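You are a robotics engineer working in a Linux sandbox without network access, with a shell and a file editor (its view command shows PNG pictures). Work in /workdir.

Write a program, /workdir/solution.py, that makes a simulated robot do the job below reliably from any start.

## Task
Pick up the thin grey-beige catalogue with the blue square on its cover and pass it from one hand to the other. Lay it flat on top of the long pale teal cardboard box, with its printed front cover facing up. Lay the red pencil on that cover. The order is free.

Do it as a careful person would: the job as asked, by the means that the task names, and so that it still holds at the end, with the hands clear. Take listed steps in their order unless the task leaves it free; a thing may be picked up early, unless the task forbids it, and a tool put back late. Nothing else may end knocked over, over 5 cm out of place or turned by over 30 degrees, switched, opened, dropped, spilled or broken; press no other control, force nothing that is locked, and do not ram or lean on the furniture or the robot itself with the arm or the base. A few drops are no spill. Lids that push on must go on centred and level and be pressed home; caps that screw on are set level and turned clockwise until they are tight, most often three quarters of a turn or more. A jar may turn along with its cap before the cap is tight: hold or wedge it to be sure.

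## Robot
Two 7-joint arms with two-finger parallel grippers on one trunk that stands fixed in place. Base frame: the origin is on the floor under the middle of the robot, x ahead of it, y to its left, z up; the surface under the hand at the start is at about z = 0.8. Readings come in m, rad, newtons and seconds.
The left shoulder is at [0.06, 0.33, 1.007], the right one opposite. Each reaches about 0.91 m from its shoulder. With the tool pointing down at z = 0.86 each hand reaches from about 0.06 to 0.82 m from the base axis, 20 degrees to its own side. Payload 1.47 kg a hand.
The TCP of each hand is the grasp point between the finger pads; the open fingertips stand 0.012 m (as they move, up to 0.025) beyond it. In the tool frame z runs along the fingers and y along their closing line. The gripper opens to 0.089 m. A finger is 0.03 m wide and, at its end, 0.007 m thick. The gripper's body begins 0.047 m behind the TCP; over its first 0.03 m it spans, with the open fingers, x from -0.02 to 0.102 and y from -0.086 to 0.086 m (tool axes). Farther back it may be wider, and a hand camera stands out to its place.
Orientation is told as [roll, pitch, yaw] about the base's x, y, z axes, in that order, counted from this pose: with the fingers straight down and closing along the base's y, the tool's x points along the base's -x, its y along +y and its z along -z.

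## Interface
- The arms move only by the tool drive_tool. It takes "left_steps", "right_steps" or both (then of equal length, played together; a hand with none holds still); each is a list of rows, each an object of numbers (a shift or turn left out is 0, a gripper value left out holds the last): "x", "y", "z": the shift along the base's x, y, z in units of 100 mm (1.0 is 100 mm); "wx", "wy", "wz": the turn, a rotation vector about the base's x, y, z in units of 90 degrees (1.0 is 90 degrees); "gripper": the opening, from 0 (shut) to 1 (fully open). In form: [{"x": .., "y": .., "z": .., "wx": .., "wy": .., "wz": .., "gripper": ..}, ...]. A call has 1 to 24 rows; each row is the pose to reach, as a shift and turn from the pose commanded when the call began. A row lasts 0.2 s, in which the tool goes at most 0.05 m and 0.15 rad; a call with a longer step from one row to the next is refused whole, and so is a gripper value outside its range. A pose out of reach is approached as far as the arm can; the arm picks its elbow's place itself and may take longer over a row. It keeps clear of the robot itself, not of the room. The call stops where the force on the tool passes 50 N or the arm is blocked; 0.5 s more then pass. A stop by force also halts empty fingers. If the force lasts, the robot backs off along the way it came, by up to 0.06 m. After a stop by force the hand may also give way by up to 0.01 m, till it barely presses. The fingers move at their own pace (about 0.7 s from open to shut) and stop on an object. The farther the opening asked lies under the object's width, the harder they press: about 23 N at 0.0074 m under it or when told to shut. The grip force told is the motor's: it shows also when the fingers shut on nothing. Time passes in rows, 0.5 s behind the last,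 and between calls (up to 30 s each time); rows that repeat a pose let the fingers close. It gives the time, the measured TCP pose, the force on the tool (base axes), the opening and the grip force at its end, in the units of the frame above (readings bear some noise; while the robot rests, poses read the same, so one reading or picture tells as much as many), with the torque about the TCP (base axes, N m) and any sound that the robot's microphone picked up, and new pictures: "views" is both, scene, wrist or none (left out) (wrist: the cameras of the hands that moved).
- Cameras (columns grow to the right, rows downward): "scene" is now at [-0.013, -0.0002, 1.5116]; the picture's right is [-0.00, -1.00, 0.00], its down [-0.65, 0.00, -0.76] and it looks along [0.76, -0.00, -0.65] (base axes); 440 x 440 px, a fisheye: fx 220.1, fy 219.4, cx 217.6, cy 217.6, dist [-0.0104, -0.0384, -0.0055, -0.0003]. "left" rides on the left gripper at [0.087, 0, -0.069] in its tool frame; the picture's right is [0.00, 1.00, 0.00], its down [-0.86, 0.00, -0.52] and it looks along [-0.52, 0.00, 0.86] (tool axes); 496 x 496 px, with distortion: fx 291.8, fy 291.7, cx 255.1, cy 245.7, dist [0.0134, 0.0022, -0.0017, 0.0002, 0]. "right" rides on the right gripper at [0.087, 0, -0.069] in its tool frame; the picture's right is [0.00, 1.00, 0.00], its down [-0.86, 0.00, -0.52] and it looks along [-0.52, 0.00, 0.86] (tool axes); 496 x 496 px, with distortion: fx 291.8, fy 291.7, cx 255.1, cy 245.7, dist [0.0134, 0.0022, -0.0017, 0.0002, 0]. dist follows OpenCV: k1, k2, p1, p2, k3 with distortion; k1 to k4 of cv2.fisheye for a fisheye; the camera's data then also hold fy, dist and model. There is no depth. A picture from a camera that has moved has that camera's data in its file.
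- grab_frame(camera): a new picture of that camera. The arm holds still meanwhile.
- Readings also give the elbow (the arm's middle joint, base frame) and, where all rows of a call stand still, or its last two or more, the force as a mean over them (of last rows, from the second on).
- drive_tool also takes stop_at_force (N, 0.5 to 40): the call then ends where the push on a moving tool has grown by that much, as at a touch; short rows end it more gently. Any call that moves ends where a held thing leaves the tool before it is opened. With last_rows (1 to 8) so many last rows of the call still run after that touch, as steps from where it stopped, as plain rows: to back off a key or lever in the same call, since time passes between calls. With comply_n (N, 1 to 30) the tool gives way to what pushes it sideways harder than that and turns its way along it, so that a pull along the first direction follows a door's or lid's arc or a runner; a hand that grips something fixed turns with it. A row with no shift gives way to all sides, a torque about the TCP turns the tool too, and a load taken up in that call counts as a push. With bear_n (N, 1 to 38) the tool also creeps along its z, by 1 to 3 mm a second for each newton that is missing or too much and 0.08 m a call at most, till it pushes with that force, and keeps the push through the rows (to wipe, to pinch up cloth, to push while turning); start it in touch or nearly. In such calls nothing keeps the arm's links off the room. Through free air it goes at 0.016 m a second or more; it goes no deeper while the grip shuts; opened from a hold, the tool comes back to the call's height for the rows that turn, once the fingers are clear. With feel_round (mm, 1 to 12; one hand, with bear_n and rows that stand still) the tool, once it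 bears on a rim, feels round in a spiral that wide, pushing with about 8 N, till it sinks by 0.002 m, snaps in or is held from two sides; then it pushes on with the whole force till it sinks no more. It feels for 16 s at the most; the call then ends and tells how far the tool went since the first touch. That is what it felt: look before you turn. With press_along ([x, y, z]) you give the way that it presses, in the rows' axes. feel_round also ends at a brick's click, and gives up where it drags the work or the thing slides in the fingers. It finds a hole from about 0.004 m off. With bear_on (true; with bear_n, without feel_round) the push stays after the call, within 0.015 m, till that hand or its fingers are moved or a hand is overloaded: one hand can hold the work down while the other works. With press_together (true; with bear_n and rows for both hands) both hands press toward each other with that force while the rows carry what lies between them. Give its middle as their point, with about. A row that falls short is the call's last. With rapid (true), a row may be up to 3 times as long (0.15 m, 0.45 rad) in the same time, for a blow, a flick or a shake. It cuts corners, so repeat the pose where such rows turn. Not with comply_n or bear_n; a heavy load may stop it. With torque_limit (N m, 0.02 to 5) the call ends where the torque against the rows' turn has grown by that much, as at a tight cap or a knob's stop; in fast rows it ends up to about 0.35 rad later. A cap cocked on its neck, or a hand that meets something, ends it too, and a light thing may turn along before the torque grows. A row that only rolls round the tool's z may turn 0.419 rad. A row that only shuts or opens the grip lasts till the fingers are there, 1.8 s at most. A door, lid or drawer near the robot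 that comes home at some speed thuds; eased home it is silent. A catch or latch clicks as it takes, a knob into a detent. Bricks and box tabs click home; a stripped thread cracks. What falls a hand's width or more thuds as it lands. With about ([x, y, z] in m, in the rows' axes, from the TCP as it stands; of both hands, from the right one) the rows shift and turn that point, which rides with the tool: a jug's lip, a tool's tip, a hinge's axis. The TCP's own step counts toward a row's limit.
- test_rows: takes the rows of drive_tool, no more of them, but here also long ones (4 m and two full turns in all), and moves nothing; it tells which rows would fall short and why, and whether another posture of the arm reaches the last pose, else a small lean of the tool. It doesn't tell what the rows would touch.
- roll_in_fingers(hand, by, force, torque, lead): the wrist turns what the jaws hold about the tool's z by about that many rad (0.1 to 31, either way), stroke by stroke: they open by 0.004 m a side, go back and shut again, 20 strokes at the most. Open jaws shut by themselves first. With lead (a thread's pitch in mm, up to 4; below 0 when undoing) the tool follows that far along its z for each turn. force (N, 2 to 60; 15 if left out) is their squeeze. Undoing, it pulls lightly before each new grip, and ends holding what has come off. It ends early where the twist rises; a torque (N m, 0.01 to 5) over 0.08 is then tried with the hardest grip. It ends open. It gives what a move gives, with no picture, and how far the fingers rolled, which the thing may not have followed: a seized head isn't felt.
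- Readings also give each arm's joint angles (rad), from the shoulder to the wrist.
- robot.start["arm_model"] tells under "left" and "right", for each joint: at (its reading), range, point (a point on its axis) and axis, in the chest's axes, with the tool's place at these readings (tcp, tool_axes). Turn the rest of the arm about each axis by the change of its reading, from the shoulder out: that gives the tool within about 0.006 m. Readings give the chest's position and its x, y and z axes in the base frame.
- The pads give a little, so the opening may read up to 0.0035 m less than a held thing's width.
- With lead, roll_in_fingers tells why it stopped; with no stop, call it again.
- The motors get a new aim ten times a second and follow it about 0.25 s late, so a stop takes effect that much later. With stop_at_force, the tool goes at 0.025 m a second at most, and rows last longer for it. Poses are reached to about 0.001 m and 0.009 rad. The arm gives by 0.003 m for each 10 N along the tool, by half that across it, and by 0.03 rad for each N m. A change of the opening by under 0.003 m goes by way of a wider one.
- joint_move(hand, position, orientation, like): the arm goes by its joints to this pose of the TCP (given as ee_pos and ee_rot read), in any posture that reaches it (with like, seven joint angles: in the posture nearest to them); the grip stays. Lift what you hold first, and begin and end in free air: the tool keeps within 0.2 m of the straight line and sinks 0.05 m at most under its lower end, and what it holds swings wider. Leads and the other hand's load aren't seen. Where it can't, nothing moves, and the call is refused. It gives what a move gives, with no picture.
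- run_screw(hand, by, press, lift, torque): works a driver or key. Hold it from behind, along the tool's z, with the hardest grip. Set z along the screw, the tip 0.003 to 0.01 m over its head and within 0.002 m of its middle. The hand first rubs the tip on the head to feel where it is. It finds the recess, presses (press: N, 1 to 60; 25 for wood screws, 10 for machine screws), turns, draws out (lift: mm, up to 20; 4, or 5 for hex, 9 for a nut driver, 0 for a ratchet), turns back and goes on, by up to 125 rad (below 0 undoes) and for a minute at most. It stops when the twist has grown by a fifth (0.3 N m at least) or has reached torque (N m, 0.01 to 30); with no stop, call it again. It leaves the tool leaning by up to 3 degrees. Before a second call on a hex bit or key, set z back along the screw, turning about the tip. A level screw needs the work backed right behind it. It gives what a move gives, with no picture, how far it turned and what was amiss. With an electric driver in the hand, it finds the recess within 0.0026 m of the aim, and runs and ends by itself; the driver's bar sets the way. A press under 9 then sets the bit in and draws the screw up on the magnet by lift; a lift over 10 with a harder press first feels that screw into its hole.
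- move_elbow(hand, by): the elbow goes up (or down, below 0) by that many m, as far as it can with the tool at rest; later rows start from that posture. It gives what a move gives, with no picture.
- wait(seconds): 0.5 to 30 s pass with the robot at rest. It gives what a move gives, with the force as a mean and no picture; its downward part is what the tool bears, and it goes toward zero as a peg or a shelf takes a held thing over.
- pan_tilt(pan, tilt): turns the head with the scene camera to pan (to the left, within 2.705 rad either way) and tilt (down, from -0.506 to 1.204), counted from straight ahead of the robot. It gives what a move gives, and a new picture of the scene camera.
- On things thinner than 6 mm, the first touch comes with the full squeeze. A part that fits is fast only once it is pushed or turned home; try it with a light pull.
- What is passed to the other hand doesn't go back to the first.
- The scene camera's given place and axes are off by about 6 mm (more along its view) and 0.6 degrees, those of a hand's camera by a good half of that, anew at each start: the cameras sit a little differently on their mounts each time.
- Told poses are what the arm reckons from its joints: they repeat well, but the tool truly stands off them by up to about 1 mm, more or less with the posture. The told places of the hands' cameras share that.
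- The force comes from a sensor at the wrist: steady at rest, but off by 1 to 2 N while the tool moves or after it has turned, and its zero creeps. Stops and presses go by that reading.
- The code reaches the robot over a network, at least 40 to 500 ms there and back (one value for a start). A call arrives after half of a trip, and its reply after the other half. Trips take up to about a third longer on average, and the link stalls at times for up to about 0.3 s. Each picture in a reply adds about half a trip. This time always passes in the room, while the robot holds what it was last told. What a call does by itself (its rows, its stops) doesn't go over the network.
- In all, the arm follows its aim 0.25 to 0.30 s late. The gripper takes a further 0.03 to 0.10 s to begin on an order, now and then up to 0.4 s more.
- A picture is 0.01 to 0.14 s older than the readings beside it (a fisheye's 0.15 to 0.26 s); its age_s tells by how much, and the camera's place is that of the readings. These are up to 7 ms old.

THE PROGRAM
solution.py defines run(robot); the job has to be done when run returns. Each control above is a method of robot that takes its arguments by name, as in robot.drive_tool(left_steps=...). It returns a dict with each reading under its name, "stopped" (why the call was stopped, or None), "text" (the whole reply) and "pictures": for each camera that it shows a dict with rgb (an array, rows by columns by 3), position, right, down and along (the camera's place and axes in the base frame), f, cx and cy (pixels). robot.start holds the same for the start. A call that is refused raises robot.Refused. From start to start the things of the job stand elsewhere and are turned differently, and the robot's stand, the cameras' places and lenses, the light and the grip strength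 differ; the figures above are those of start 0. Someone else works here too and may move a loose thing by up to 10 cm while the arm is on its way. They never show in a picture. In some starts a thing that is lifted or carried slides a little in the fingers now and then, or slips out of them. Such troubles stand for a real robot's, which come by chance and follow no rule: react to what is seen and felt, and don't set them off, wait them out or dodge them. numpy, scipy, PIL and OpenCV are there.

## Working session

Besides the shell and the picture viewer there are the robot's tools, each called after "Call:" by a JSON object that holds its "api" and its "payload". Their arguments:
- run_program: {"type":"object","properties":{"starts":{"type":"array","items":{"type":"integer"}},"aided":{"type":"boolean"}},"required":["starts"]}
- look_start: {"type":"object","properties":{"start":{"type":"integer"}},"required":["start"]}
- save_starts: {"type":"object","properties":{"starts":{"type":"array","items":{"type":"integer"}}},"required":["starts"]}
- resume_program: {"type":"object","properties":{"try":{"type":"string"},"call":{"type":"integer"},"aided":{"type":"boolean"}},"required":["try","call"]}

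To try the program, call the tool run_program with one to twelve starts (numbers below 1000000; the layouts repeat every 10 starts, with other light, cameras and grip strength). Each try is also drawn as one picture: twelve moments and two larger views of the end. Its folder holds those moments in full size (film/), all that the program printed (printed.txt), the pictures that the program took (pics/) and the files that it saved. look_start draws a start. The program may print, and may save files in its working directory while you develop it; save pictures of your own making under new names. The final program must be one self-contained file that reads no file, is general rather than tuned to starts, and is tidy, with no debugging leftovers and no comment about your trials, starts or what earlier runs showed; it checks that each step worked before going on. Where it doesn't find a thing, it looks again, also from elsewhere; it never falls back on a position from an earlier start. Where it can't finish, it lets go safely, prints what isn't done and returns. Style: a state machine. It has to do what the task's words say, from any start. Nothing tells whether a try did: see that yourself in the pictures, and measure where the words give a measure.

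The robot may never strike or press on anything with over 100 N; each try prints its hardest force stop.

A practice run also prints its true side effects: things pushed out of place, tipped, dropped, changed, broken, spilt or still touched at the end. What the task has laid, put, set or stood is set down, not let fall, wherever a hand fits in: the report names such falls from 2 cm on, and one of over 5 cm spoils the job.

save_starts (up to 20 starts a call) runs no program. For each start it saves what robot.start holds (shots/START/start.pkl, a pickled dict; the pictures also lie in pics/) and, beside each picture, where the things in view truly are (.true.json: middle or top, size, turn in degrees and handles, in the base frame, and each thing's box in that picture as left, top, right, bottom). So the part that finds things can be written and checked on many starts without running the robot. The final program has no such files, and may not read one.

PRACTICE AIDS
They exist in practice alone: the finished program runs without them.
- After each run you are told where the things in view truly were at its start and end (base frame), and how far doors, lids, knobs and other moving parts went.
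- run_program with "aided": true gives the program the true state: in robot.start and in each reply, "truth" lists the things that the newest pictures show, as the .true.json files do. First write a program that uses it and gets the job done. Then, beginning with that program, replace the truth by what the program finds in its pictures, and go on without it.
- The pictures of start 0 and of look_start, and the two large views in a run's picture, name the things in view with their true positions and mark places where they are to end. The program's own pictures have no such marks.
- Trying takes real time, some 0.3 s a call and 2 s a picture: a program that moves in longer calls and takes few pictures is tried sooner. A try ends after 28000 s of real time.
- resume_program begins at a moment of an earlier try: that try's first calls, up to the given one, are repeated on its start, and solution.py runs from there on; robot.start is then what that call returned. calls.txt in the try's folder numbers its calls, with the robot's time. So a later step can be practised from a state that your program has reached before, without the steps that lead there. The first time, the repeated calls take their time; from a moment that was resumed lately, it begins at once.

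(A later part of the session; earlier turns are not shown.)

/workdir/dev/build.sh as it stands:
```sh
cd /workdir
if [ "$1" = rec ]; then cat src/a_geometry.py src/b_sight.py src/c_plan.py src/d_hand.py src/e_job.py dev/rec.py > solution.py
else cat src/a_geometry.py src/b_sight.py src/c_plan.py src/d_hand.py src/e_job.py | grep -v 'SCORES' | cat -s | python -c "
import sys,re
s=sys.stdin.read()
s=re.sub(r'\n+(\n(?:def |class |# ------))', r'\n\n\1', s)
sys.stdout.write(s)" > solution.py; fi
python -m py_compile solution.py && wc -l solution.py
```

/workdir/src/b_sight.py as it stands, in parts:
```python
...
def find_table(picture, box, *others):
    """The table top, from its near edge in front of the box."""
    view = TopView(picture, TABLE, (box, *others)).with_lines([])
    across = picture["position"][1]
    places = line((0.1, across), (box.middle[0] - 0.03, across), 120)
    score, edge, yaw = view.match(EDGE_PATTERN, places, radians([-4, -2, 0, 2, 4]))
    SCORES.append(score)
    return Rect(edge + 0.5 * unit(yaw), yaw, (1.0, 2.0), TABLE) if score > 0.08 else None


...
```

```bash
cd /workdir; f(){ grep -v "TEST\|PIC\|find_table\|find_pencil" | sed 's/ q\[[^]]*\]//; s/ r\[[^]]*\]//; s/ T\[[^]]*\]//; s/, / /g; s/^ *//; s/STOP in row.*/STOP/' | cut -c1-105; }; grep -B7 -A400 DROP runs/023_start32/log.txt | f | grep "SEE\|TRUE\|^[a-z]\|TEXT\|push_off\|carry" | head -24; cd dev; python scan.py '023_*' | tail -1
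```

```text
#52 TRUE catalogue [0.301 -0.057 0.955] 162 t0
#53 t118 carry R p[0.181 -0.062 0.954] F[-0.1 0.3 -3.5] w0.0108 g29 
#55 t122 carry R p[0.237 0.114 0.955] F[-0.2 0.9 -3.0] w0.0108 g28 
#55 TRUE catalogue [0.322 0.199 0.955] -156 t0
#56 t125 carry R p[0.201 0.067 0.955] F[-0.3 0.8 0.2] w0.0268 g0 
#56 TRUE catalogue [0.485 0.166 0.84] -178 t16
#57 t126 carry R p[0.201 0.067 0.955] F[-0.3 0.7 0.2] w0.0000 g23 
carry: DROP carry 0.9
#  SEE find_catalogue uid 15  score 0.65 err [  8. -18.] -5.8 top 0.811
#  SEE find_catalogue uid 17  score 0.80 err [ 10. -11.] -4.0 top 0.811
#  SEE find_box uid 18  score 0.96 err [-4. -4.] -0.3 top 0.863
#  SEE find_catalogue uid 19  score 0.81 err [ 6. -2.] 0.6 top 0.811
#  SEE find_catalogue uid 20 NONE score 0.78 
#  SEE find_catalogue uid 21 NONE score 0.77 
#  SEE find_catalogue uid 22 NONE score 0.72 
#  SEE find_catalogue uid 23  score 0.79 err [-1. -5.] -1.0 top 0.811
slide: there is no way to slide the catalogue to the edge
#  SEE find_catalogue uid 24  score 0.65 err [  9. -18.] -6.0 top 0.811
#  SEE find_catalogue uid 26  score 0.79 err [  7. -11.] -2.9 top 0.811
#  SEE find_box uid 27  score 0.96 err [-4. -4.] -0.3 top 0.863
#  SEE find_catalogue uid 28  score 0.81 err [ 6. -2.] 0.5 top 0.811
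#  SEE find_catalogue uid 29 NONE score 0.78 
#  SEE find_catalogue uid 30 NONE score 0.77 
#  SEE find_catalogue uid 31 NONE score 0.72 
find_box/prepare/l 14 0.96-1.09; find_box/survey/s 4 0.84-0.89; find_catalogue/centre/l 6 0.97-1.13; find_catalogue/hand_over/l 3 0.97-1.09; find_catalogue/inspect/l 3 1.09-1.13; find_catalogue/lay/r 3 0.97-1.05; find_catalogue/locate/l 14 0.78-1.18; find_catalogue/locate/s 14 0.64-1.08; find_catalogue/pick/l 35 0.81-1.16; find_catalogue/slide/r 11 0.79-1.17; find_pencil/inspect/l 3 0.68-0.72; find_pencil/locate/s 14 0.34-0.46; find_pencil/pick_pencil/r 6 0.66-0.71; find_pencil/pick_pencil/s 6 0.34-0.46; find_table/pick/l 18 0.08-0.58; find_table/prepare/l 14 0.33-0.61; track_box/centre/l 6 0.00-0.00; track_box/inspect/l 3 0.00-0.00; track_box/lay/r 3 0.00-0.00
```

```bash
cd /workdir; sed -i 's/TABLE) if score > 0.08 else None/TABLE) if score > 0.15 else None/' src/b_sight.py; bash dev/build.sh; grep -n "SCORES\|TRUTH\|open(\|pickle" solution.py; python -m pyflakes solution.py 2>/dev/null; awk 'length>120{print FILENAME": "FNR": "length}' solution.py; sed -n '/^# -* the job/,$p' solution.py
```

```text
988 solution.py
solution.py: 166: 124
solution.py: 745: 125
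solution.py: 937: 128
# ------------------------------------------------------------------ the job

PICK_VIEW, TOP_VIEW = (0.0, 0.1, 0.34), (0.0, 0.0, 0.34)   # camera places, counted from the thing looked at
MAX_STATES, MAX_SETBACKS = 50, 7
HEAD_VIEWS = [(0.0, 1.1), (-0.4, 1.0), (0.4, 1.0), (0.0, 0.8)]
SEARCH_SPOTS = [("right", (0.35, -0.2)), ("left", (0.35, 0.2)), ("right", (0.55, -0.1)), ("left", (0.55, 0.25))]
VIEW_SHIFTS = np.array([(0, 0, 0), (0.05, 0.05, 0), (-0.04, 0.06, 0.01), (0.04, -0.05, 0.01)])


class Job:
    """A state machine: each state is a method that returns the next one, or raises Setback."""

    def __init__(self, robot):
        self.robot = robot
        self.left, self.right = Hand(robot, "left"), Hand(robot, "right")
        self.table = self.box = self.catalogue = self.pencil = self.grip = None
        self.passed = self.laid = False
        self.slides = self.pushes = 0

    def run(self):
        state, setbacks = self.survey, 0
        for _ in range(MAX_STATES):
            try:
                state = state()
            except (Setback, self.robot.Refused) as why:
                print(f"{state.__name__}: {why}")
                state, setbacks = self.regroup, setbacks + 1
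            if state is None:
                print("Done: the catalogue was passed and lies on the box, with the pencil on its cover.")
                return
            if setbacks > MAX_SETBACKS:
                break
        self.give_up()

    def give_up(self):
        try:
            self.clear_hands()
        except (Setback, self.robot.Refused) as why:
            print(f"clear_hands: {why}")
        steps = {"pass the catalogue": self.passed, "lay it on the box": self.laid, "lay the pencil on it": False}
        print("Not done:", ", ".join(step for step, done in steps.items() if not done))

    def clear_hands(self):
        """Put down what is still held, and park both hands."""
        left, right = self.left, self.right
        if self.passed and left.loaded():
            right.withdraw()
            left.set_down(*self.laying_place())
            self.laid = True
        left.withdraw()
        if right.loaded():
            right.set_down(*right.taken_at)
        right.withdraw()

    def laying_place(self):
        """The left hand's pose when the catalogue that it holds rests on the box."""
        tcp, heading = self.grip.hand(laying_pose(self.grip, self.box))
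        return at(tcp, BOX_TOP + THICKNESS / 2), level(heading, "left")

    # ---- looking

    def head_picture(self, pan=0.0, tilt=1.1):
        return self.robot.pan_tilt(pan=pan, tilt=tilt)["pictures"]["scene"]

    def search(self, find, name):
        """Find a thing roughly: with the head, and failing that with the parked hands' cameras."""
        for view in HEAD_VIEWS:
            thing = find(self.head_picture(*view))
            if thing is not None:
                return thing
        for side, spot in SEARCH_SPOTS:
            hand = getattr(self, side)
            hand.attempt(*viewpoint(side, at(spot, TABLE), (0.0, 0.0, 0.36), 0.0))
            thing = find(hand.picture())
            hand.park()
            if thing is not None:
                return thing
        raise Setback(f"the {name} is not to be seen")

    def examine(self, hand, thing, offset, yaw, find, name):
        """Look at a thing closely with a hand's camera, from one place after another."""
        for shift in VIEW_SHIFTS:
            hand.attempt(*viewpoint(hand.name, at(thing.middle, thing.top), offset + shift, yaw), opening=1.0)
            picture = hand.picture()
            found = find(picture)
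            if found is not None:
                return found, picture
        raise Setback(f"the {name} is not where it was")

    def examine_catalogue(self, hand, expected, offset, yaw=0.0):
        catalogue, picture = self.examine(hand, expected, offset, yaw,
                                          lambda picture: find_catalogue(picture, expected.top), "catalogue")
        return catalogue.facing(expected.yaw), picture

    def examine_from_above(self, expected):
        """The catalogue, flat on the table or on the box."""
        return self.examine(self.left, expected, TOP_VIEW, 0.0,
                            lambda picture: find_catalogue(picture, ON_TABLE, ON_BOX), "catalogue")

    def examine_stack(self):
        """Look down on the catalogue and on the box under it."""
        self.catalogue, picture = self.examine_from_above(self.catalogue)
        if self.catalogue.top != ON_BOX:
            raise Setback("the catalogue does not lie on the box")
        self.box = track_box(picture, self.box, self.catalogue)
        return picture

    def spot_pencil(self, picture):
        """The pencil, on the catalogue's cover or on the table."""
        pencil = find_pencil(picture, self.catalogue.top)
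        if pencil is not None and self.catalogue.distance(pencil.middle) < 0:
            return pencil
        return find_pencil(picture, TABLE)

    # ---- states

    def survey(self):
        """Clear the view and find the box roughly."""
        self.right.park()
        self.left.park()
        self.box = self.search(find_box, "box")
        return self.locate

    def locate(self):
        """Find the catalogue, and go on according to how it lies."""
        self.slides = self.pushes = 0
        self.catalogue = self.search(lambda picture: find_catalogue(picture, ON_TABLE, ON_BOX, least=ROUGH_FIT), "catalogue")
        self.pencil = find_pencil(self.head_picture(), TABLE)
        try:
            self.catalogue, _ = self.examine_from_above(self.catalogue)
        except Setback:
            if self.box.distance(self.catalogue.lattice()).min() < 0.06:
                return self.push_off
            raise
        if self.catalogue.top == ON_TABLE:
            return self.prepare
        return self.centre if self.laid else self.push_off

    def push_off(self):
        """The left hand's fingertips push a catalogue that fell on or against the box back to the table."""
        box, self.passed, self.laid = self.box, False, False
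        across = np.clip(box.local(self.catalogue.middle)[1], -box.half[1], box.half[1])
        along = box.local(self.catalogue.lattice(2))[:, 0].max() + 0.03
        self.left.nudge(box.world((along, across)), -box.axes[0], along + box.half[0] + 0.04, BOX_TOP)
        self.left.park()
        return self.locate

    def prepare(self):
        """Measure the box and the table's edge, and turn the right hand level."""
        def find(picture):
            box = find_box(picture)
            table = box and find_table(picture, box, self.catalogue)
            return table and (box, table)

        self.passed = self.laid = False
        (self.box, self.table), _ = self.examine(self.left, self.box, TOP_VIEW, 0.0, find, "box")
        self.left.park()
        self.right.move(*RIGHT_UPRIGHT)
        self.right.move(*RIGHT_LEVEL, opening=PINCH_OPENING)
        return self.pick

    def pick(self):
        """The right hand pinches the jutting edge, watched by the left hand's camera, and lifts."""
        left, right = self.left, self.right
        catalogue, picture = self.examine_catalogue(left, self.catalogue, PICK_VIEW)
        self.catalogue = catalogue
        self.table = find_table(picture, self.box, catalogue) or self.table
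        wanted = GOOD_BITE if self.slides < 2 else LEAST_BITE
        height = catalogue.top - 0.003
        grasps = [grasp for grasp in side_grasps(catalogue, self.table) if bite(catalogue, *grasp[1:]) > wanted - 0.002]
        for _, tcp, heading in grasps[:25]:
            axes = level(heading, "right", dip=radians(4))
            before = tcp - (bite(catalogue, tcp, heading) + 0.02) * unit(heading)
            way = [at(before, height + 0.09), at(before, height), at(tcp, height), at(tcp, CARRY)]
            if right.reaches(*[(point, axes) for point in way]):
                break
        else:
            return self.slide
        right.move(way[0], axes)
        right.move(way[1] + 0.04 * UP)
        for point in way[1:3]:
            short = right.feel(point, force=4, step=0.01)
            seen = find_catalogue(left.picture(), catalogue.top, least=ROUGH_FIT)
            if short > 0.008 or seen is None or not seen.agrees(catalogue, 0.008):
                right.move(at(before, right.tcp[2]), step=0.015)
                right.move(way[0])
                self.catalogue = seen or catalogue
                return self.pick
        if short > 0:
            right.move(right.tcp - 0.003 * axes[:, 2])
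        right.take(THICKNESS, "catalogue")
        self.grip = Grip(seen.facing(heading + TAKING_SIDE), right.tcp, heading)
        left.park()
        right.move(right.tcp + 0.04 * UP, level(heading, "right"), step=0.012)
        return self.carry

    def slide(self):
        """The right hand's shut fingertips draw the catalogue to where it juts over the table's edge."""
        right = self.right
        if self.slides >= 3:
            raise Setback("the catalogue cannot be taken at the table's edge")
        self.slides += 1
        self.left.park()
        right.move(*RIGHT_LEVEL)
        right.move(*RIGHT_UPRIGHT)
        catalogue, _ = self.examine_catalogue(right, self.catalogue, TOP_VIEW)
        goal = slide_goal(catalogue, self.table, self.box, self.pencil)
        if goal is None:
            raise Setback("there is no way to slide the catalogue to the edge")
        touch = at(catalogue.middle, catalogue.top + TIP)
        right.move(touch + 0.03 * UP, down(0), opening=0.0)
        right.feel(touch - 0.005 * UP, force=3)
        if abs(right.tcp[2] - touch[2]) > 0.004:
            raise Setback("the fingers did not come down on the catalogue")
        right.drag(goal.middle - catalogue.middle)
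        right.rise(0.95)
        right.move(*RIGHT_UPRIGHT, opening=PINCH_OPENING)
        right.move(*RIGHT_LEVEL)
        self.catalogue = goal
        return self.pick

    def carry(self):
        """The right hand brings the catalogue to where the left can take its other end."""
        right = self.right
        right.move(at(right.tcp, CARRY), step=0.025)
        right.check_hold(THICKNESS, "catalogue")
        for place in meeting_places(self.grip, self.box, CARRY)[:25]:
            tcp, heading = self.grip.hand(place)
            axes = level(heading, "right")
            if right.reaches((at(tcp, CARRY), axes), (at(tcp - BACK_OFF * unit(heading), CARRY), axes)):
                break
        else:
            raise Setback("the hands cannot meet")
        right.move(at(tcp, CARRY), axes, step=0.025, turn=0.08)
        right.check_hold(THICKNESS, "catalogue")
        return self.hand_over

    def hand_over(self):
        """The left hand looks, and takes hold; only then does the right let go."""
        left, right = self.left, self.right
        catalogue, _ = self.examine_catalogue(left, self.grip.catalogue(right.tcp, right.heading), (0.0, 0.04, 0.3))
        self.grip = Grip(catalogue, right.tcp, right.heading)
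        left.park()
        for _, tcp, heading in left_grasps(catalogue):
            axes, tcp = level(heading, "left"), at(tcp, right.tcp[2] - 0.002)
            way = [tcp - 0.08 * axes[:, 2] + 0.05 * UP, tcp - BACK_OFF * axes[:, 2], tcp]
            if left.reaches(*[(point, axes) for point in way]):
                break
        else:
            raise Setback("the left hand cannot reach the catalogue")
        left.move(way[0], axes)
        left.move(way[1], opening=0.55)
        right.check_hold(THICKNESS, "catalogue")
        if left.feel(tcp, force=4, step=0.01) > 0.008:
            raise Setback("the left hand met the catalogue's edge")
        left.take(THICKNESS, "catalogue")
        right.check_hold(THICKNESS, "catalogue")
        right.grip(0.5)
        self.passed, self.grip = True, Grip(catalogue, left.tcp, heading)
        right.back_off()
        right.park()
        return self.lay

    def lay(self):
        """The left hand lays the catalogue on the box, its own end jutting out, and slips off it."""
        left, right = self.left, self.right
        rest = BOX_TOP + THICKNESS / 2

        def hover(height):
            tcp, axes = self.laying_place()
            left.move(at(tcp, left.tcp[2]), axes, step=0.025, turn=0.08)
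            left.move(at(tcp, height), step=0.02)
            left.check_hold(THICKNESS, "catalogue")

        hover(rest + 0.03)
        expected = self.grip.catalogue(left.tcp, left.heading)
        catalogue, picture = self.examine_catalogue(right, expected, (-0.04, -0.14, 0.3), radians(45))
        self.grip = Grip(catalogue, left.tcp, left.heading)
        self.box = track_box(picture, self.box, catalogue)
        for _ in range(3):
            hover(rest + 0.02)
            left.feel(at(left.tcp, rest - 0.006), force=2, step=0.002)
            if abs(left.tcp[2] - rest) < 0.005:
                break
            # Allow for the lower finger having come down on the box's end.
            left.rise(rest + 0.02)
            self.box = self.box.placed(self.box.world((0.012, 0)))
        else:
            raise Setback("the catalogue did not come to rest on the box")
        self.catalogue = self.grip.catalogue(left.tcp, left.heading)
        left.grip(0.23)
        self.laid = True
        left.back_off()
        right.park()
        left.park()
        return self.centre

    def centre(self):
        """The left hand's fingertips nudge the catalogue over the middle of the box."""
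        left = self.left
        self.examine_stack()
        catalogue = self.catalogue
        error = catalogue.local(self.box.middle)
        side = np.argmax(abs(error))
        if abs(error[side]) < 0.012 or self.pushes >= 4:
            left.park()
            return self.pick_pencil
        self.pushes += 1
        way = np.sign(error[side]) * catalogue.axes[side]
        left.nudge(catalogue.middle - (catalogue.half[side] + 0.007) * way, way, abs(error[side]), BOX_TOP)
        self.catalogue = catalogue.placed(self.box.middle)
        return self.centre

    def pick_pencil(self):
        """The right hand takes the pencil by its middle, from above."""
        right = self.right
        pencil = self.search(self.spot_pencil, "pencil")
        ground = pencil.top - PENCIL[1]
        pencil, _ = self.examine(right, pencil, (-0.03, 0.0, 0.28), 0.0, lambda picture: find_pencil(picture, ground), "pencil")
        for _ in range(4):
            right.move(at(pencil.middle, ground + TIP + 0.08), down(wrap(pencil.yaw, pi, radians(-60))), opening=0.45)
            seen = find_pencil(right.picture(), ground)
            if seen is None:
                raise Setback("the pencil is not where it was")
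            still, pencil = norm(seen.local(pencil.lattice(2))[:, 1], np.inf) < 0.012, seen
            if still:
                break
        right.move(at(pencil.middle, ground + TIP + 0.02))
        if right.feel(at(pencil.middle, ground + TIP - 0.004), force=2, step=0.003) > 0.01:
            raise Setback("the fingers met something above the pencil")
        right.move(right.tcp + 0.0005 * UP)
        right.take(PENCIL[1], "pencil")
        return self.lay_pencil

    def lay_pencil(self):
        """The right hand sets the pencil down along the middle of the cover."""
        right, cover = self.right, self.catalogue
        rest = cover.top + TIP
        right.move(at(right.tcp, rest + 0.03), step=0.025)
        right.check_hold(PENCIL[1], "pencil")
        right.move(at(cover.middle, rest + 0.03), down(wrap(cover.yaw, pi, -pi / 2)), step=0.03)
        right.move(at(right.tcp, rest + 0.012))
        right.check_hold(PENCIL[1], "pencil")
        right.feel(at(right.tcp, rest - 0.007), force=2, step=0.002)
        if right.tcp[2] < rest - 0.005:
            raise Setback("the pencil did not come to rest on the cover")
        right.grip(0.3)
        right.park()
        return self.inspect

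    def inspect(self):
        """Make sure that all lies as asked, with both hands out of the way."""
        pencil = self.spot_pencil(self.examine_stack())
        if pencil is None:
            pencil, _ = self.examine(self.left, self.catalogue, PICK_VIEW, 0.0, self.spot_pencil, "pencil")
        self.left.park()
        if self.box.distance(self.catalogue.middle) > -0.03:
            raise Setback("the catalogue does not lie squarely on the box")
        if pencil.top < ON_BOX or self.catalogue.distance(pencil.middle) > -0.04:
            raise Setback("the pencil does not lie well on the cover")
        return None

    def regroup(self):
        """After a setback: clear both hands and look afresh."""
        self.clear_hands()
        return self.survey if self.box is None else self.locate


def run(robot):
    Job(robot).run()
```

```bash
cd /workdir && ls -la . src dev && cat dev/build.sh && wc -l solution.py && awk 'length>120{print FILENAME": "FNR": "length}' solution.py
```

```text
.:
total 84
drwxr-xr-x  9 agent agent  4096 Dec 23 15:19 .
drwxr-xr-x 22 root  root   4096 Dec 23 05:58 ..
drwxr-xr-x  2 agent agent  4096 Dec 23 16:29 __pycache__
drwxr-xr-x  2 agent agent  4096 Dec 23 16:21 dev
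drwxr-xr-x  2 agent agent  4096 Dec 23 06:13 pics
drwxr-xr-x 81 agent agent  4096 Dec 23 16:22 runs
drwxr-xr-x 22 agent agent  4096 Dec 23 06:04 shots
-rw-r--r--  1 agent agent 46025 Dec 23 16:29 solution.py
drwxr-xr-x  2 agent agent  4096 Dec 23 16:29 src
drwxr-xr-x  3 agent agent  4096 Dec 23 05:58 start0

dev:
total 104
drwxr-xr-x 2 agent agent 4096 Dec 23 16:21 .
drwxr-xr-x 9 agent agent 4096 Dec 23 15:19 ..
-rw-r--r-- 1 agent agent 2533 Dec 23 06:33 base.py
-rw-r--r-- 1 agent agent  449 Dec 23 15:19 build.sh
-rw-r--r-- 1 agent agent 1483 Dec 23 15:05 data.py
-rw-r--r-- 1 agent agent 1183 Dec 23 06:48 e.py
-rw-r--r-- 1 agent agent  188 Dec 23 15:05 ev.sh
-rw-r--r-- 1 agent agent 1592 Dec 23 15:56 inject.py
-rw-r--r-- 1 agent agent 2524 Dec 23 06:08 kin.py
-rw-r--r-- 1 agent agent  232 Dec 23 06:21 last.sh
-rw-r--r-- 1 agent agent 1930 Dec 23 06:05 lib.py
-rw-r--r-- 1 agent agent  589 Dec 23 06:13 mont.py
-rw-r--r-- 1 agent agent 8146 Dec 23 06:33 pipe.py
-rw-r--r-- 1 agent agent 4541 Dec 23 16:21 rec.py
-rw-r--r-- 1 agent agent 1596 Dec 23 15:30 scan.py
-rw-r--r-- 1 agent agent 1235 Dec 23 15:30 slip.py
-rw-r--r-- 1 agent agent 1144 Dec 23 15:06 st.py
-rw-r--r-- 1 agent agent 1053 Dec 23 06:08 t1.py
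-rw-r--r-- 1 agent agent 1755 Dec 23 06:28 t2.py
-rw-r--r-- 1 agent agent 1278 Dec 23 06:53 t3.py
-rw-r--r-- 1 agent agent  285 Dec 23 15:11 t4.py
-rw-r--r-- 1 agent agent  222 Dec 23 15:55 t5.py
-rw-r--r-- 1 agent agent  817 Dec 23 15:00 truthsight.py
-rw-r--r-- 1 agent agent 3404 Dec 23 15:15 vt.py

src:
total 64
drwxr-xr-x 2 agent agent  4096 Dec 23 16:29 .
drwxr-xr-x 9 agent agent  4096 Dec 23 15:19 ..
-rw-r--r-- 1 agent agent  4303 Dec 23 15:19 a_geometry.py
-rw-r--r-- 1 agent agent 11641 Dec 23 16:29 b_sight.py
-rw-r--r-- 1 agent agent  6108 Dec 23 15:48 c_plan.py
-rw-r--r-- 1 agent agent  7343 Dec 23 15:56 d_hand.py
-rw-r--r-- 1 agent agent 16798 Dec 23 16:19 e_job.py
cd /workdir
if [ "$1" = rec ]; then cat src/a_geometry.py src/b_sight.py src/c_plan.py src/d_hand.py src/e_job.py dev/rec.py > solution.py
else cat src/a_geometry.py src/b_sight.py src/c_plan.py src/d_hand.py src/e_job.py | grep -v 'SCORES' | cat -s | python -c "
import sys,re
s=sys.stdin.read()
s=re.sub(r'\n+(\n(?:def |class |# ------))', r'\n\n\1', s)
sys.stdout.write(s)" > solution.py; fi
python -m py_compile solution.py && wc -l solution.py
988 solution.py
solution.py: 166: 124
solution.py: 745: 125
solution.py: 937: 128
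```

```bash
cd /workdir && sed -n 1,520p solution.py
```

```text
"""Pass the catalogue from the right hand to the left, lay it on the box, lay the pencil on it.

The catalogue is too thin and too wide to be taken from above, so the right hand pinches it,
level, where it juts over the table's edge (and first slides it there if it does not).
Lengths are in metres and angles in radians, in the base frame.
"""
import cv2
import numpy as np
from numpy import pi, radians
from numpy.linalg import norm
from scipy import ndimage
from scipy.spatial.transform import Rotation

# The things
TABLE = 0.80
CATALOGUE = (0.24, 0.17)
THICKNESS = 0.011
BOX = (0.25, 0.135)
BOX_TOP = TABLE + 0.063
ON_TABLE, ON_BOX = TABLE + THICKNESS, BOX_TOP + THICKNESS   # the heights of the catalogue's cover
PENCIL = (0.172, 0.008)

# The robot
SHOULDER = {"left": np.array([0.06, 0.33, 1.007]), "right": np.array([0.06, -0.33, 1.007])}
HEAD_POLE = np.array([-0.1, 0.0])
TIP = 0.0245                              # the shut fingertips, beyond the TCP
WRIST = 0.247                             # the wrist, behind the TCP
CAMERA = np.array([0.087, 0.0, -0.069])   # the hand's camera, in the tool frame
TOOL_DOWN = np.diag([-1.0, 1.0, -1.0])
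UP = np.array([0.0, 0.0, 1.0])


# ------------------------------------------------------------------ geometry


def unit(angle):
    return np.array([np.cos(angle), np.sin(angle)])


def wrap(angle, period=2 * pi, around=0.0):
    """The equivalent angle that lies nearest to `around`."""
    return (angle - around + period / 2) % period - period / 2 + around


def at(points, height):
    """Points of the plane, lifted to a height."""
    points = np.asarray(points, float)[..., :2]
    return np.concatenate([points, np.full_like(points[..., :1], height)], -1)


def down(yaw):
    """Tool axes with the fingers straight down."""
    return Rotation.from_euler("z", yaw).as_matrix() @ TOOL_DOWN


def level(heading, hand, dip=0.0):
    """Tool axes with the fingers along `heading`, one above the other, and the camera outward."""
    z = np.r_[np.cos(dip) * unit(heading), -np.sin(dip)]
    x = np.r_[unit(heading + (pi / 2 if hand == "left" else -pi / 2)), 0.0]
    return np.column_stack([x, np.cross(z, x), z])


class Rect:
    """A level rectangle: its middle, the direction of its length, its size and its height."""

    def __init__(self, middle, yaw, size, top=0.0):
        self.middle, self.yaw, self.size, self.top = np.array(middle[:2], float), yaw, size, top
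        self.axes = np.array([unit(yaw), unit(yaw + pi / 2)])
        self.half = np.array(size) / 2

    def local(self, points):
        return (np.asarray(points)[..., :2] - self.middle) @ self.axes.T

    def world(self, points):
        return self.middle + np.asarray(points) @ self.axes

    def distance(self, points):
        """How far points lie outside (below 0: inside)."""
        return (abs(self.local(points)) - self.half).max(-1)

    def lattice(self, count=9):
        steps = np.linspace(-1, 1, count)
        return self.world([self.half * (a, b) for a in steps for b in steps])

    def placed(self, middle, yaw=None, top=None):
        return Rect(middle, self.yaw if yaw is None else yaw, self.size, self.top if top is None else top)

    def facing(self, direction):
        """The same rectangle, with its length counted toward `direction`."""
        return self.placed(self.middle, wrap(self.yaw, pi, direction))

    def agrees(self, other, within):
        return norm(self.lattice(2) - other.facing(self.yaw).lattice(2), axis=1).max() < within


class Grip:
    """Where a level hand holds the catalogue: its TCP and heading in the catalogue's own axes."""

    def __init__(self, catalogue, tcp, heading):
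        self.offset, self.turn = catalogue.local(tcp), wrap(heading - catalogue.yaw)

    def hand(self, catalogue):
        return catalogue.world(self.offset), catalogue.yaw + self.turn

    def catalogue(self, tcp, heading):
        turned = Rect((0, 0), heading - self.turn, CATALOGUE, tcp[2] + THICKNESS / 2)
        return turned.placed(tcp[:2] - turned.world(self.offset))


def bite(catalogue, tcp, heading):
    """How far the fingers of a level hand reach in over the catalogue's edge."""
    along = np.arange(-0.05, TIP, 0.001)[:, None]
    return 0.001 * np.sum(catalogue.distance(tcp[:2] + along * unit(heading)) < 0)


# ------------------------------------------------------------------ sight

DIRECTIONS = 18                          # edges and lines are sorted into this many directions
BLUE, WOOD, PALE, LINES = range(4)       # the maps of a TopView; LINES is the first of DIRECTIONS maps
WORKSPACE = Rect((0.42, -0.04), 0.0, (0.72, 1.3))
BLUE_PATCH = Rect((-0.067, -0.048), 0.0, (0.082, 0.055))   # on the cover, in the catalogue's axes
ROUGH_FIT = 0.55


def project(picture, points):
    """Pixel columns and rows of points; far outside the picture for those behind the camera."""
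    rays = points - np.asarray(picture["position"])
    x, y, z = (rays @ np.asarray(picture[axis]) for axis in ("right", "down", "along"))
    k = picture["dist"]
    if picture["model"] == "fisheye":
        radius = np.hypot(x, y) + 1e-12
        angle = np.arctan2(radius, z)
        scale = angle * np.polyval([k[3], k[2], k[1], k[0], 1], angle ** 2) / radius
        u, v, ahead = x * scale, y * scale, angle < 1.1
    else:
        x, y = x / np.maximum(z, 1e-3), y / np.maximum(z, 1e-3)
        square = x * x + y * y
        scale = np.polyval([k[4], k[1], k[0], 1], square)
        u = x * scale + 2 * k[2] * x * y + k[3] * (square + 2 * x * x)
        v = y * scale + 2 * k[3] * x * y + k[2] * (square + 2 * y * y)
        ahead = (z > 0.01) & (square < 2.5)
    return [np.where(ahead, value, -1e4).astype(np.float32)
            for value in (u * picture["f"] + picture["cx"], v * picture["fy"] + picture["cy"])]


def ramp(values, low, high):
    return np.clip((values - low) / (high - low), 0, 1)


def against_wood(planes, seen):
    """Brightness, warmth and redness counted from those of the table's wood, which cancels a colour cast."""
    light, warmth, _ = planes
    wood = seen & (light > 3.8) & (warmth > 0.25) & (warmth < 0.85)
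    if wood.sum() < 500:
        return planes - np.float32([4.9, 0.55, 0.14])[:, None, None]
    wood &= abs(warmth - np.percentile(warmth[wood], 70)) < 0.12
    return planes - np.median(planes[:, wood], axis=1)[:, None, None]


class TopView:
    """A picture redrawn on a level plane, as maps on which a Pattern is tried at many poses."""

    def __init__(self, picture, height, hidden=()):
        self.height, self.cell = height, 0.003 if picture["model"] == "fisheye" else 0.002
        self.origin = WORKSPACE.middle - WORKSPACE.half
        self.points = self.origin + self.cell * np.moveaxis(np.indices((2 * WORKSPACE.half / self.cell).astype(int)), 0, -1)
        columns, rows = project(picture, at(self.points, height))
        rgb = np.asarray(picture["rgb"], np.float32)
        self.seen = (columns > 1) & (rows > 1) & (columns < rgb.shape[1] - 2) & (rows < rgb.shape[0] - 2)
        eye = np.asarray(picture["position"])
        for thing in hidden:
            crossing = eye[:2] + (self.points - eye[:2]) * (eye[2] - thing.top) / (eye[2] - height)
            self.seen &= thing.distance(crossing) > 0.005
        redrawn = cv2.remap(cv2.GaussianBlur(rgb, (0, 0), 0.6), columns, rows, cv2.INTER_LINEAR,
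                            borderMode=cv2.BORDER_REPLICATE)
        red, green, blue = np.moveaxis(np.log(redrawn + 8), -1, 0)
        self.light, self.warmth, self.redness = against_wood(np.array([green, red - blue, red - green]), self.seen)
        blueness = ramp(self.redness - self.warmth, 0.48, 0.62)
        self.colours = [blueness,
                        ramp(self.warmth, -0.22, -0.12) * ramp(self.light, -1.1, -0.7),
                        ramp(self.warmth, -0.44, -0.52) * ramp(self.light, -0.4, -0.15) * (1 - blueness)]
        self.maps = None

    def with_lines(self, lines):
        self.maps = np.stack(self.colours + lines) * self.seen
        self.maps[:, [0, -1]] = self.maps[:, :, [0, -1]] = 0
        return self

    def with_edges(self):
        """Add, for each direction, how sharply the colour changes across it."""
        slopes = np.array([[2.5 * ndimage.gaussian_filter(plane, 1.0, order) for order in ((1, 0), (0, 1))]
                           for plane in (self.light, 1.5 * self.warmth, self.redness)])
        across = [norm(np.einsum("cdij,d->cij", slopes, unit(angle + pi / 2).astype(np.float32)), axis=0)
                  for angle in np.arange(DIRECTIONS) * pi / DIRECTIONS]
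        steps = [np.maximum(across[i] - across[i - DIRECTIONS // 2], 0) for i in range(DIRECTIONS)]
        return self.with_lines([step / (step + 0.15) for step in steps])

    def with_red_lines(self):
        """Add, for each direction, how much redder a spot is than what lies on both its sides."""
        lines = []
        for angle in np.arange(DIRECTIONS) * pi / DIRECTIONS:
            shift = np.round(0.011 / self.cell * unit(angle + pi / 2)).astype(int)
            sides = np.maximum(np.roll(self.redness, shift, (0, 1)), np.roll(self.redness, -shift, (0, 1)))
            excess = np.maximum(ndimage.uniform_filter(self.redness - np.maximum(sides, -0.14), 2), 0)
            lines.append(excess / (excess + 0.2))
        return self.with_lines(lines)

    def spots(self, mask, stride):
        return self.points[::stride, ::stride][mask[::stride, ::stride]]

    def scores(self, pattern, places, yaw):
        """How well the pattern fits with its origin at each of the places."""
        offsets = Rect((0, 0), yaw, (0, 0)).world(pattern.points)
        cells = np.rint((places[:, None] + offsets - self.origin) / self.cell).astype(int)
        direction = np.rint((pattern.directions + yaw) / pi * DIRECTIONS).astype(int) % DIRECTIONS
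        layers = pattern.layers + (pattern.layers == LINES) * direction
        rows, columns = (np.clip(cells[..., axis], 0, self.maps.shape[axis + 1] - 1) for axis in (0, 1))
        return self.maps[layers, rows, columns] @ pattern.weights

    def match(self, pattern, places, yaws, anchor=(0, 0), near=None):
        """The best pose of the pattern, with its anchor about one of the places: (score, middle, yaw)."""
        def best(places, yaw):
            middles = places - Rect((0, 0), yaw, (0, 0)).world(anchor)
            scores = self.scores(pattern, middles, yaw)
            if near is not None:
                scores -= 0.5 * norm(middles - near.middle, axis=1) + 0.1 * abs(wrap(yaw - near.yaw, pi))
            return scores.max(), places[scores.argmax()], yaw

        def refine(fit):
            for size in (0.003, 0.0015, 0.0007):
                around = fit[1] + size * (np.indices((7, 7)).reshape(2, -1).T - 3)
                fit = max((best(around, fit[2] + 6 * size * i) for i in range(-3, 4)), key=first)
            return fit

        if len(places) == 0:
            return 0.0, None, None
        rough = sorted((best(places, yaw) for yaw in yaws), key=first, reverse=True)
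        score, place, yaw = max(map(refine, rough[:5]), key=first)
        return score, place - Rect((0, 0), yaw, (0, 0)).world(anchor), yaw


def first(entry):
    return entry[0]


class Pattern:
    """What a thing looks like from above: groups of (map, points, weight[, directions of lines])."""

    def __init__(self, *groups):
        self.layers = np.concatenate([np.full(len(group[1]), group[0]) for group in groups])
        self.points = np.concatenate([group[1] for group in groups])
        self.weights = np.concatenate([np.full(len(group[1]), group[2] / len(group[1])) for group in groups])
        self.directions = np.concatenate([np.zeros(len(group[1])) + sum(group[3:]) for group in groups])


def outline(rect, margin=0.0, count=12):
    """Points round a rectangle; OUTLINE_DIRECTIONS are the directions of the sides they lie on."""
    steps = np.linspace(-0.94, 0.94, count)
    sides = [(a, b) for b in (-1, 1) for a in steps] + [(a, b) for a in (-1, 1) for b in steps]
    return rect.world(np.array(sides) * (rect.half + margin))


def inner(rect, margin, count):
    return Rect(rect.middle, rect.yaw, 2 * (rect.half - margin)).lattice(count)


def line(start, end, count):
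    return np.linspace(start, end, count)

OUTLINE_DIRECTIONS = np.repeat([0, pi / 2], 24)
COVER, LID = Rect((0, 0), 0.0, CATALOGUE), Rect((0, 0), 0.0, BOX)
CATALOGUE_PATTERN = Pattern((LINES, outline(COVER), 1.0, OUTLINE_DIRECTIONS),
                            (BLUE, inner(BLUE_PATCH, 0.005, 6), 0.4),
                            (BLUE, outline(BLUE_PATCH, 0.006, 6), -0.4),
                            (WOOD, outline(COVER, -0.008, 8), -0.4))
BOX_PATTERN = Pattern((LINES, outline(LID), 0.6, OUTLINE_DIRECTIONS),
                      (PALE, inner(LID, 0.006, 9), 0.6),
                      (WOOD, inner(LID, 0.006, 9), -0.6),
                      (PALE, outline(LID, 0.008), -0.4))
PENCIL_PATTERN = Pattern((LINES, line((-0.08, 0), (0.08, 0), 41), 1.0),
                         (LINES, np.r_[line((-0.1, 0), (-0.084, 0), 5), line((0.084, 0), (0.1, 0), 5)], -0.25))
EDGE_PATTERN = Pattern(*[(WOOD, line((x, -0.25), (x, 0.25), 60), np.sign(x) / 3)
                         for x in (-0.008, -0.004, -0.001, 0.001, 0.004, 0.008)])


def find_catalogue(picture, *tops, least=0.78):
    """The catalogue, level and cover up, at the one of these heights that fits best.

    One that is tilted or partly hidden passes only if `least` is lowered to ROUGH_FIT.
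    """
    fits = []
    for top in tops:
        view = TopView(picture, top).with_edges()
        blue = ndimage.uniform_filter(view.maps[BLUE], int(0.05 / view.cell)) > 0.1
        yaws = radians(np.arange(0, 360, 3))
        fits.append((*view.match(CATALOGUE_PATTERN, view.spots(blue, 2), yaws, BLUE_PATCH.middle), top))
    score, middle, yaw, top = max(fits, key=first)
    return Rect(middle, yaw, CATALOGUE, top) if score > least else None


def find_box(picture):
    view = TopView(picture, BOX_TOP).with_edges()
    pale = ndimage.uniform_filter(view.maps[PALE], int(0.1 / view.cell)) > 0.65
    score, middle, yaw = view.match(BOX_PATTERN, view.spots(pale, 3), radians(np.arange(0, 180, 4)))
    return Rect(middle, yaw, BOX, BOX_TOP).facing(pi / 2) if score > 0.55 else None


def track_box(picture, box, catalogue):
    """The box, from what the catalogue leaves uncovered; it stays as it was unless the picture contradicts that."""
    view = TopView(picture, BOX_TOP, [catalogue]).with_edges()
    beyond = box.distance(view.points)
    amiss = view.maps[WOOD] * (beyond < -0.012) + view.maps[PALE] * (beyond > 0.012) * (beyond < 0.05)
    if amiss.sum() * view.cell ** 2 < 0.001:
        return box
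    around = view.spots(norm(view.points - box.middle, axis=-1) < 0.13, 3)
    _, middle, yaw = view.match(BOX_PATTERN, around, box.yaw + radians(np.arange(-24, 25, 4)), near=box)
    return box.placed(middle, yaw)


def find_pencil(picture, ground):
    """The pencil, lying on a surface of that height."""
    view = TopView(picture, ground + PENCIL[1] / 2).with_red_lines()
    red = view.maps[LINES:].max(0) > 0.3
    score, middle, yaw = view.match(PENCIL_PATTERN, view.spots(red, 1), radians(np.arange(0, 180, 4)))
    return Rect(middle, yaw, PENCIL, ground + PENCIL[1]) if score > 0.3 else None


def find_table(picture, box, *others):
    """The table top, from its near edge in front of the box."""
    view = TopView(picture, TABLE, (box, *others)).with_lines([])
    across = picture["position"][1]
    places = line((0.1, across), (box.middle[0] - 0.03, across), 120)
    score, edge, yaw = view.match(EDGE_PATTERN, places, radians([-4, -2, 0, 2, 4]))
    return Rect(edge + 0.5 * unit(yaw), yaw, (1.0, 2.0), TABLE) if score > 0.15 else None


# ------------------------------------------------------------------ planning

BACK_OFF = 0.06                  # a level hand starts and ends this far behind its hold
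GOOD_BITE, LEAST_BITE = 0.028, 0.014
TAKING_SIDE = radians(35)        # the end that the left hand takes, seen from the right hand


def right_arm_fits(tcp, heading):
    """Whether the level right arm clears the robot there and on its way in, with joints to spare."""
    shoulder = SHOULDER["right"][:2]
    for point in (tcp, tcp - BACK_OFF * unit(heading)):
        wrist = point - WRIST * unit(heading)
        camera = point + CAMERA[2] * unit(heading) + 0.1 * unit(heading - pi / 2)
        bearing = np.arctan2(*(wrist - shoulder)[::-1])
        if not (norm(wrist - shoulder) > 0.185 and bearing - heading > radians(16)
                and norm(wrist - HEAD_POLE) > 0.095 and norm(camera - shoulder) > 0.085
                and norm(wrist - SHOULDER["left"][:2]) > 0.26):
            return False
    return True


def side_grasps(catalogue, support):
    """Level holds for the right hand on what juts over the support: (worth, TCP, heading), best first."""
    grasps = []
    line = np.arange(-0.16, 0.0, 0.001)[:, None]
    fingertip = np.array([(TIP, 0.015), (TIP, 0.0), (TIP, -0.015)])
    body = np.array([(-0.047, side) for side in np.linspace(-0.102, 0.04, 12)])
    for heading in radians(np.arange(-30, 76, 5)):
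        if abs(wrap(catalogue.yaw - heading - TAKING_SIDE, pi)) > radians(72):
            continue
        axes = np.array([unit(heading), unit(heading + pi / 2)])
        for offset in np.arange(-0.04, 0.041, 0.01):
            way = catalogue.middle + offset * axes[1] + line * axes[0]
            entry = way[np.argmax(catalogue.distance(way) < 0)]
            for depth in np.arange(0.04, LEAST_BITE - 0.001, -0.002):
                tcp = entry + (depth - TIP) * axes[0]
                if (support.distance(tcp + fingertip @ axes).min() > 0.005
                        and support.distance(tcp + body @ axes).min() > 0.012
                        and catalogue.distance(tcp + body @ axes).min() > 0.01):
                    if right_arm_fits(tcp, heading):
                        lever = norm(entry + depth / 2 * axes[0] - catalogue.middle)
                        askew = abs(wrap(heading - catalogue.yaw, pi / 2))
                        worth = min(depth / lever, 0.36) - 0.8 * abs(offset) - 0.03 * abs(heading) - 0.05 * askew
                        grasps.append((worth, tcp, heading))
                    break
    return sorted(grasps, key=lambda grasp: -grasp[0])


def slide_goal(catalogue, table, box, pencil):
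    """The place at the table's edge, still well supported, from which the catalogue is best taken."""
    edge = table.middle[0] - table.half[0]
    best, best_worth = None, -np.inf
    for y in np.arange(-0.2, 0.001, 0.02):
        for inset in (0.04, 0.055, 0.07):
            goal = catalogue.placed((edge + inset, y))
            shift = goal.middle - catalogue.middle
            swept = np.concatenate([catalogue.lattice(13) + part * shift for part in np.linspace(0.1, 1, 10)])
            room = min(0.02, box.distance(catalogue.lattice(13)).min())
            grasps = side_grasps(goal, table) if box.distance(swept).min() > room - 0.003 else []
            if grasps:
                worth = grasps[0][0] - 0.5 * norm(shift) + 0.5 * inset
                if pencil is not None and pencil.distance(swept).min() < 0.015:
                    worth -= 0.1
                if worth > best_worth:
                    best, best_worth = goal, worth
    return best


def left_grasps(catalogue):
    """Level holds for the left hand on the end that the catalogue's length points to: (slant, TCP, heading)."""
    for slant in radians([0, 10, 20, 30]):
        outward = catalogue.yaw + slant
        tcp = catalogue.world((catalogue.half[0], 0)) - 0.014 * unit(outward)
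        spans = [norm(tcp + back * unit(outward) - SHOULDER["left"][:2]) for back in (WRIST, WRIST + BACK_OFF)]
        if outward < radians(122) and 0.24 < min(spans) and max(spans) < 0.61:
            yield slant, tcp, outward - pi


def meeting_places(grip, box, height):
    """Poses of the catalogue, near the box, at which both hands can hold it; best first."""
    places = []
    for dx in np.arange(-0.06, 0.121, 0.02):
        for dy in np.arange(-0.2, 0.081, 0.02):
            for heading in radians(np.arange(0, 76, 3)):
                place = Rect(box.middle + (dx, dy), heading - grip.turn, CATALOGUE, height + THICKNESS / 2)
                if right_arm_fits(*grip.hand(place)) and norm(place.middle - SHOULDER["left"][:2]) > 0.24:
                    for slant, _, _ in left_grasps(place):
                        cost = np.hypot(1.5 * dx, dy) + 0.1 * slant + 0.04 * abs(place.yaw - pi / 2)
                        places.append((cost, place))
                        break
    return [place for _, place in sorted(places, key=lambda entry: entry[0])]


def laying_pose(grip, box):
    """The catalogue along the box, jutting out just enough to leave the lower finger room."""
    centred = Rect(box.middle, box.yaw, CATALOGUE, BOX_TOP + THICKNESS)
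    tcp, heading = grip.hand(centred)
    fingertip = [tcp + TIP * unit(heading) + side * unit(heading + pi / 2) for side in (-0.015, 0.015)]
    return centred.placed(box.world((box.half[0] + 0.012 - box.local(fingertip)[:, 0].min(), 0)))


def viewpoint(hand, target, offset, yaw):
    """The tool's pose that shows `target` clear of the fingers, from about target + offset."""
    clear = np.array([-np.sin(radians(21)), 0.0, np.cos(radians(21))])
    camera = target + offset
    for _ in range(60):
        sight = (target - camera) / norm(target - camera)
        axis = np.cross(down(yaw) @ clear, sight)
        axes = Rotation.from_rotvec(axis / np.sinc(np.arcsin(norm(axis)) / pi)).as_matrix() @ down(yaw)
        tcp = camera - axes @ CAMERA
        arm = tcp - WRIST * axes[:, 2] - SHOULDER[hand]
        if norm(arm) < 0.62:
            break
        camera = camera - 0.005 * at(arm, 0) / norm(arm[:2])
    return tcp, axes


# ------------------------------------------------------------------ motion


class Setback(Exception):
    """A step did not work as planned."""

# Where each hand waits, out of the head's view of the things: TCP, yaw and joint angles.
PARK = {"left": ((0.38, 0.42, 1.10), radians(60), (0.6, -0.65, -0.6, 2.1, -0.35, 1.6, -2.0)),
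        "right": ((0.33, -0.42, 1.08), 0.0, (0.95, -1.05, -0.68, 2.25, -0.6, 1.8, -2.7))}
# The right hand turns between pointing down and level on the line between these two.
RIGHT_UPRIGHT = (np.array([0.40, -0.15, 1.05]), down(0))
RIGHT_LEVEL = (np.array([0.20, -0.10, 0.95]), level(radians(5), "right"))
PINCH_OPENING = 0.35
CARRY = 0.955   # at this height the knuckles of a level hand clear the box


class Hand:
    """One arm and its gripper; keeps track of the commanded pose, which rows are counted from."""

    def __init__(self, robot, name):
        self.robot, self.name, self.reply = robot, name, robot.start
        self.taken_at = None
        self.adopt_measured_pose()

    def read(self, key):
        return self.reply[f"{self.name}_{key}"]

    def measured_pose(self):
        return np.array(self.read("ee_pos")), Rotation.from_euler("xyz", self.read("ee_rot")).as_matrix() @ TOOL_DOWN

    def adopt_measured_pose(self):
        self.tcp, self.axes = self.measured_pose()

    @property
    def heading(self):
        return np.arctan2(self.axes[1, 2], self.axes[0, 2])

    @property
    def is_level(self):
        return self.axes[2, 2] > -0.5

    def row(self, tcp, axes, part=1.0):
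        turn = Rotation.from_matrix(axes @ self.axes.T).as_rotvec()
        values = part * np.r_[(np.asarray(tcp) - self.tcp) * 10, turn / (pi / 2)]
        return dict(zip(("x", "y", "z", "wx", "wy", "wz"), map(float, values)))

    def drive(self, rows, **options):
        """Play rows; tells whether they ran to their end."""
        self.reply = self.robot.drive_tool(**{f"{self.name}_steps": rows}, **options)
        whole = not self.reply["stopped"] and "out of reach" not in self.reply["text"]
        if not whole:
            self.adopt_measured_pose()
        return whole

    def attempt(self, tcp, axes=None, opening=None, step=0.04, turn=0.12, **options):
        """Go straight toward a pose; tells whether the hand got there."""
        tcp, axes = np.array(tcp, float), self.axes if axes is None else axes
        grip = {} if opening is None else {"gripper": opening}
        angle = Rotation.from_matrix(axes @ self.axes.T).magnitude()
        count = max(1, int(np.ceil(max(norm(tcp - self.tcp) / step, angle / turn))))
        while count:
            batch = min(count, 24)
            if not self.drive([{**self.row(tcp, axes, (i + 1) / count), **grip} for i in range(batch)], **options):
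                return False
            rotation = Rotation.from_matrix(axes @ self.axes.T).as_rotvec() * batch / count
            self.tcp = self.tcp + (tcp - self.tcp) * batch / count
            self.axes = Rotation.from_rotvec(rotation).as_matrix() @ self.axes
```

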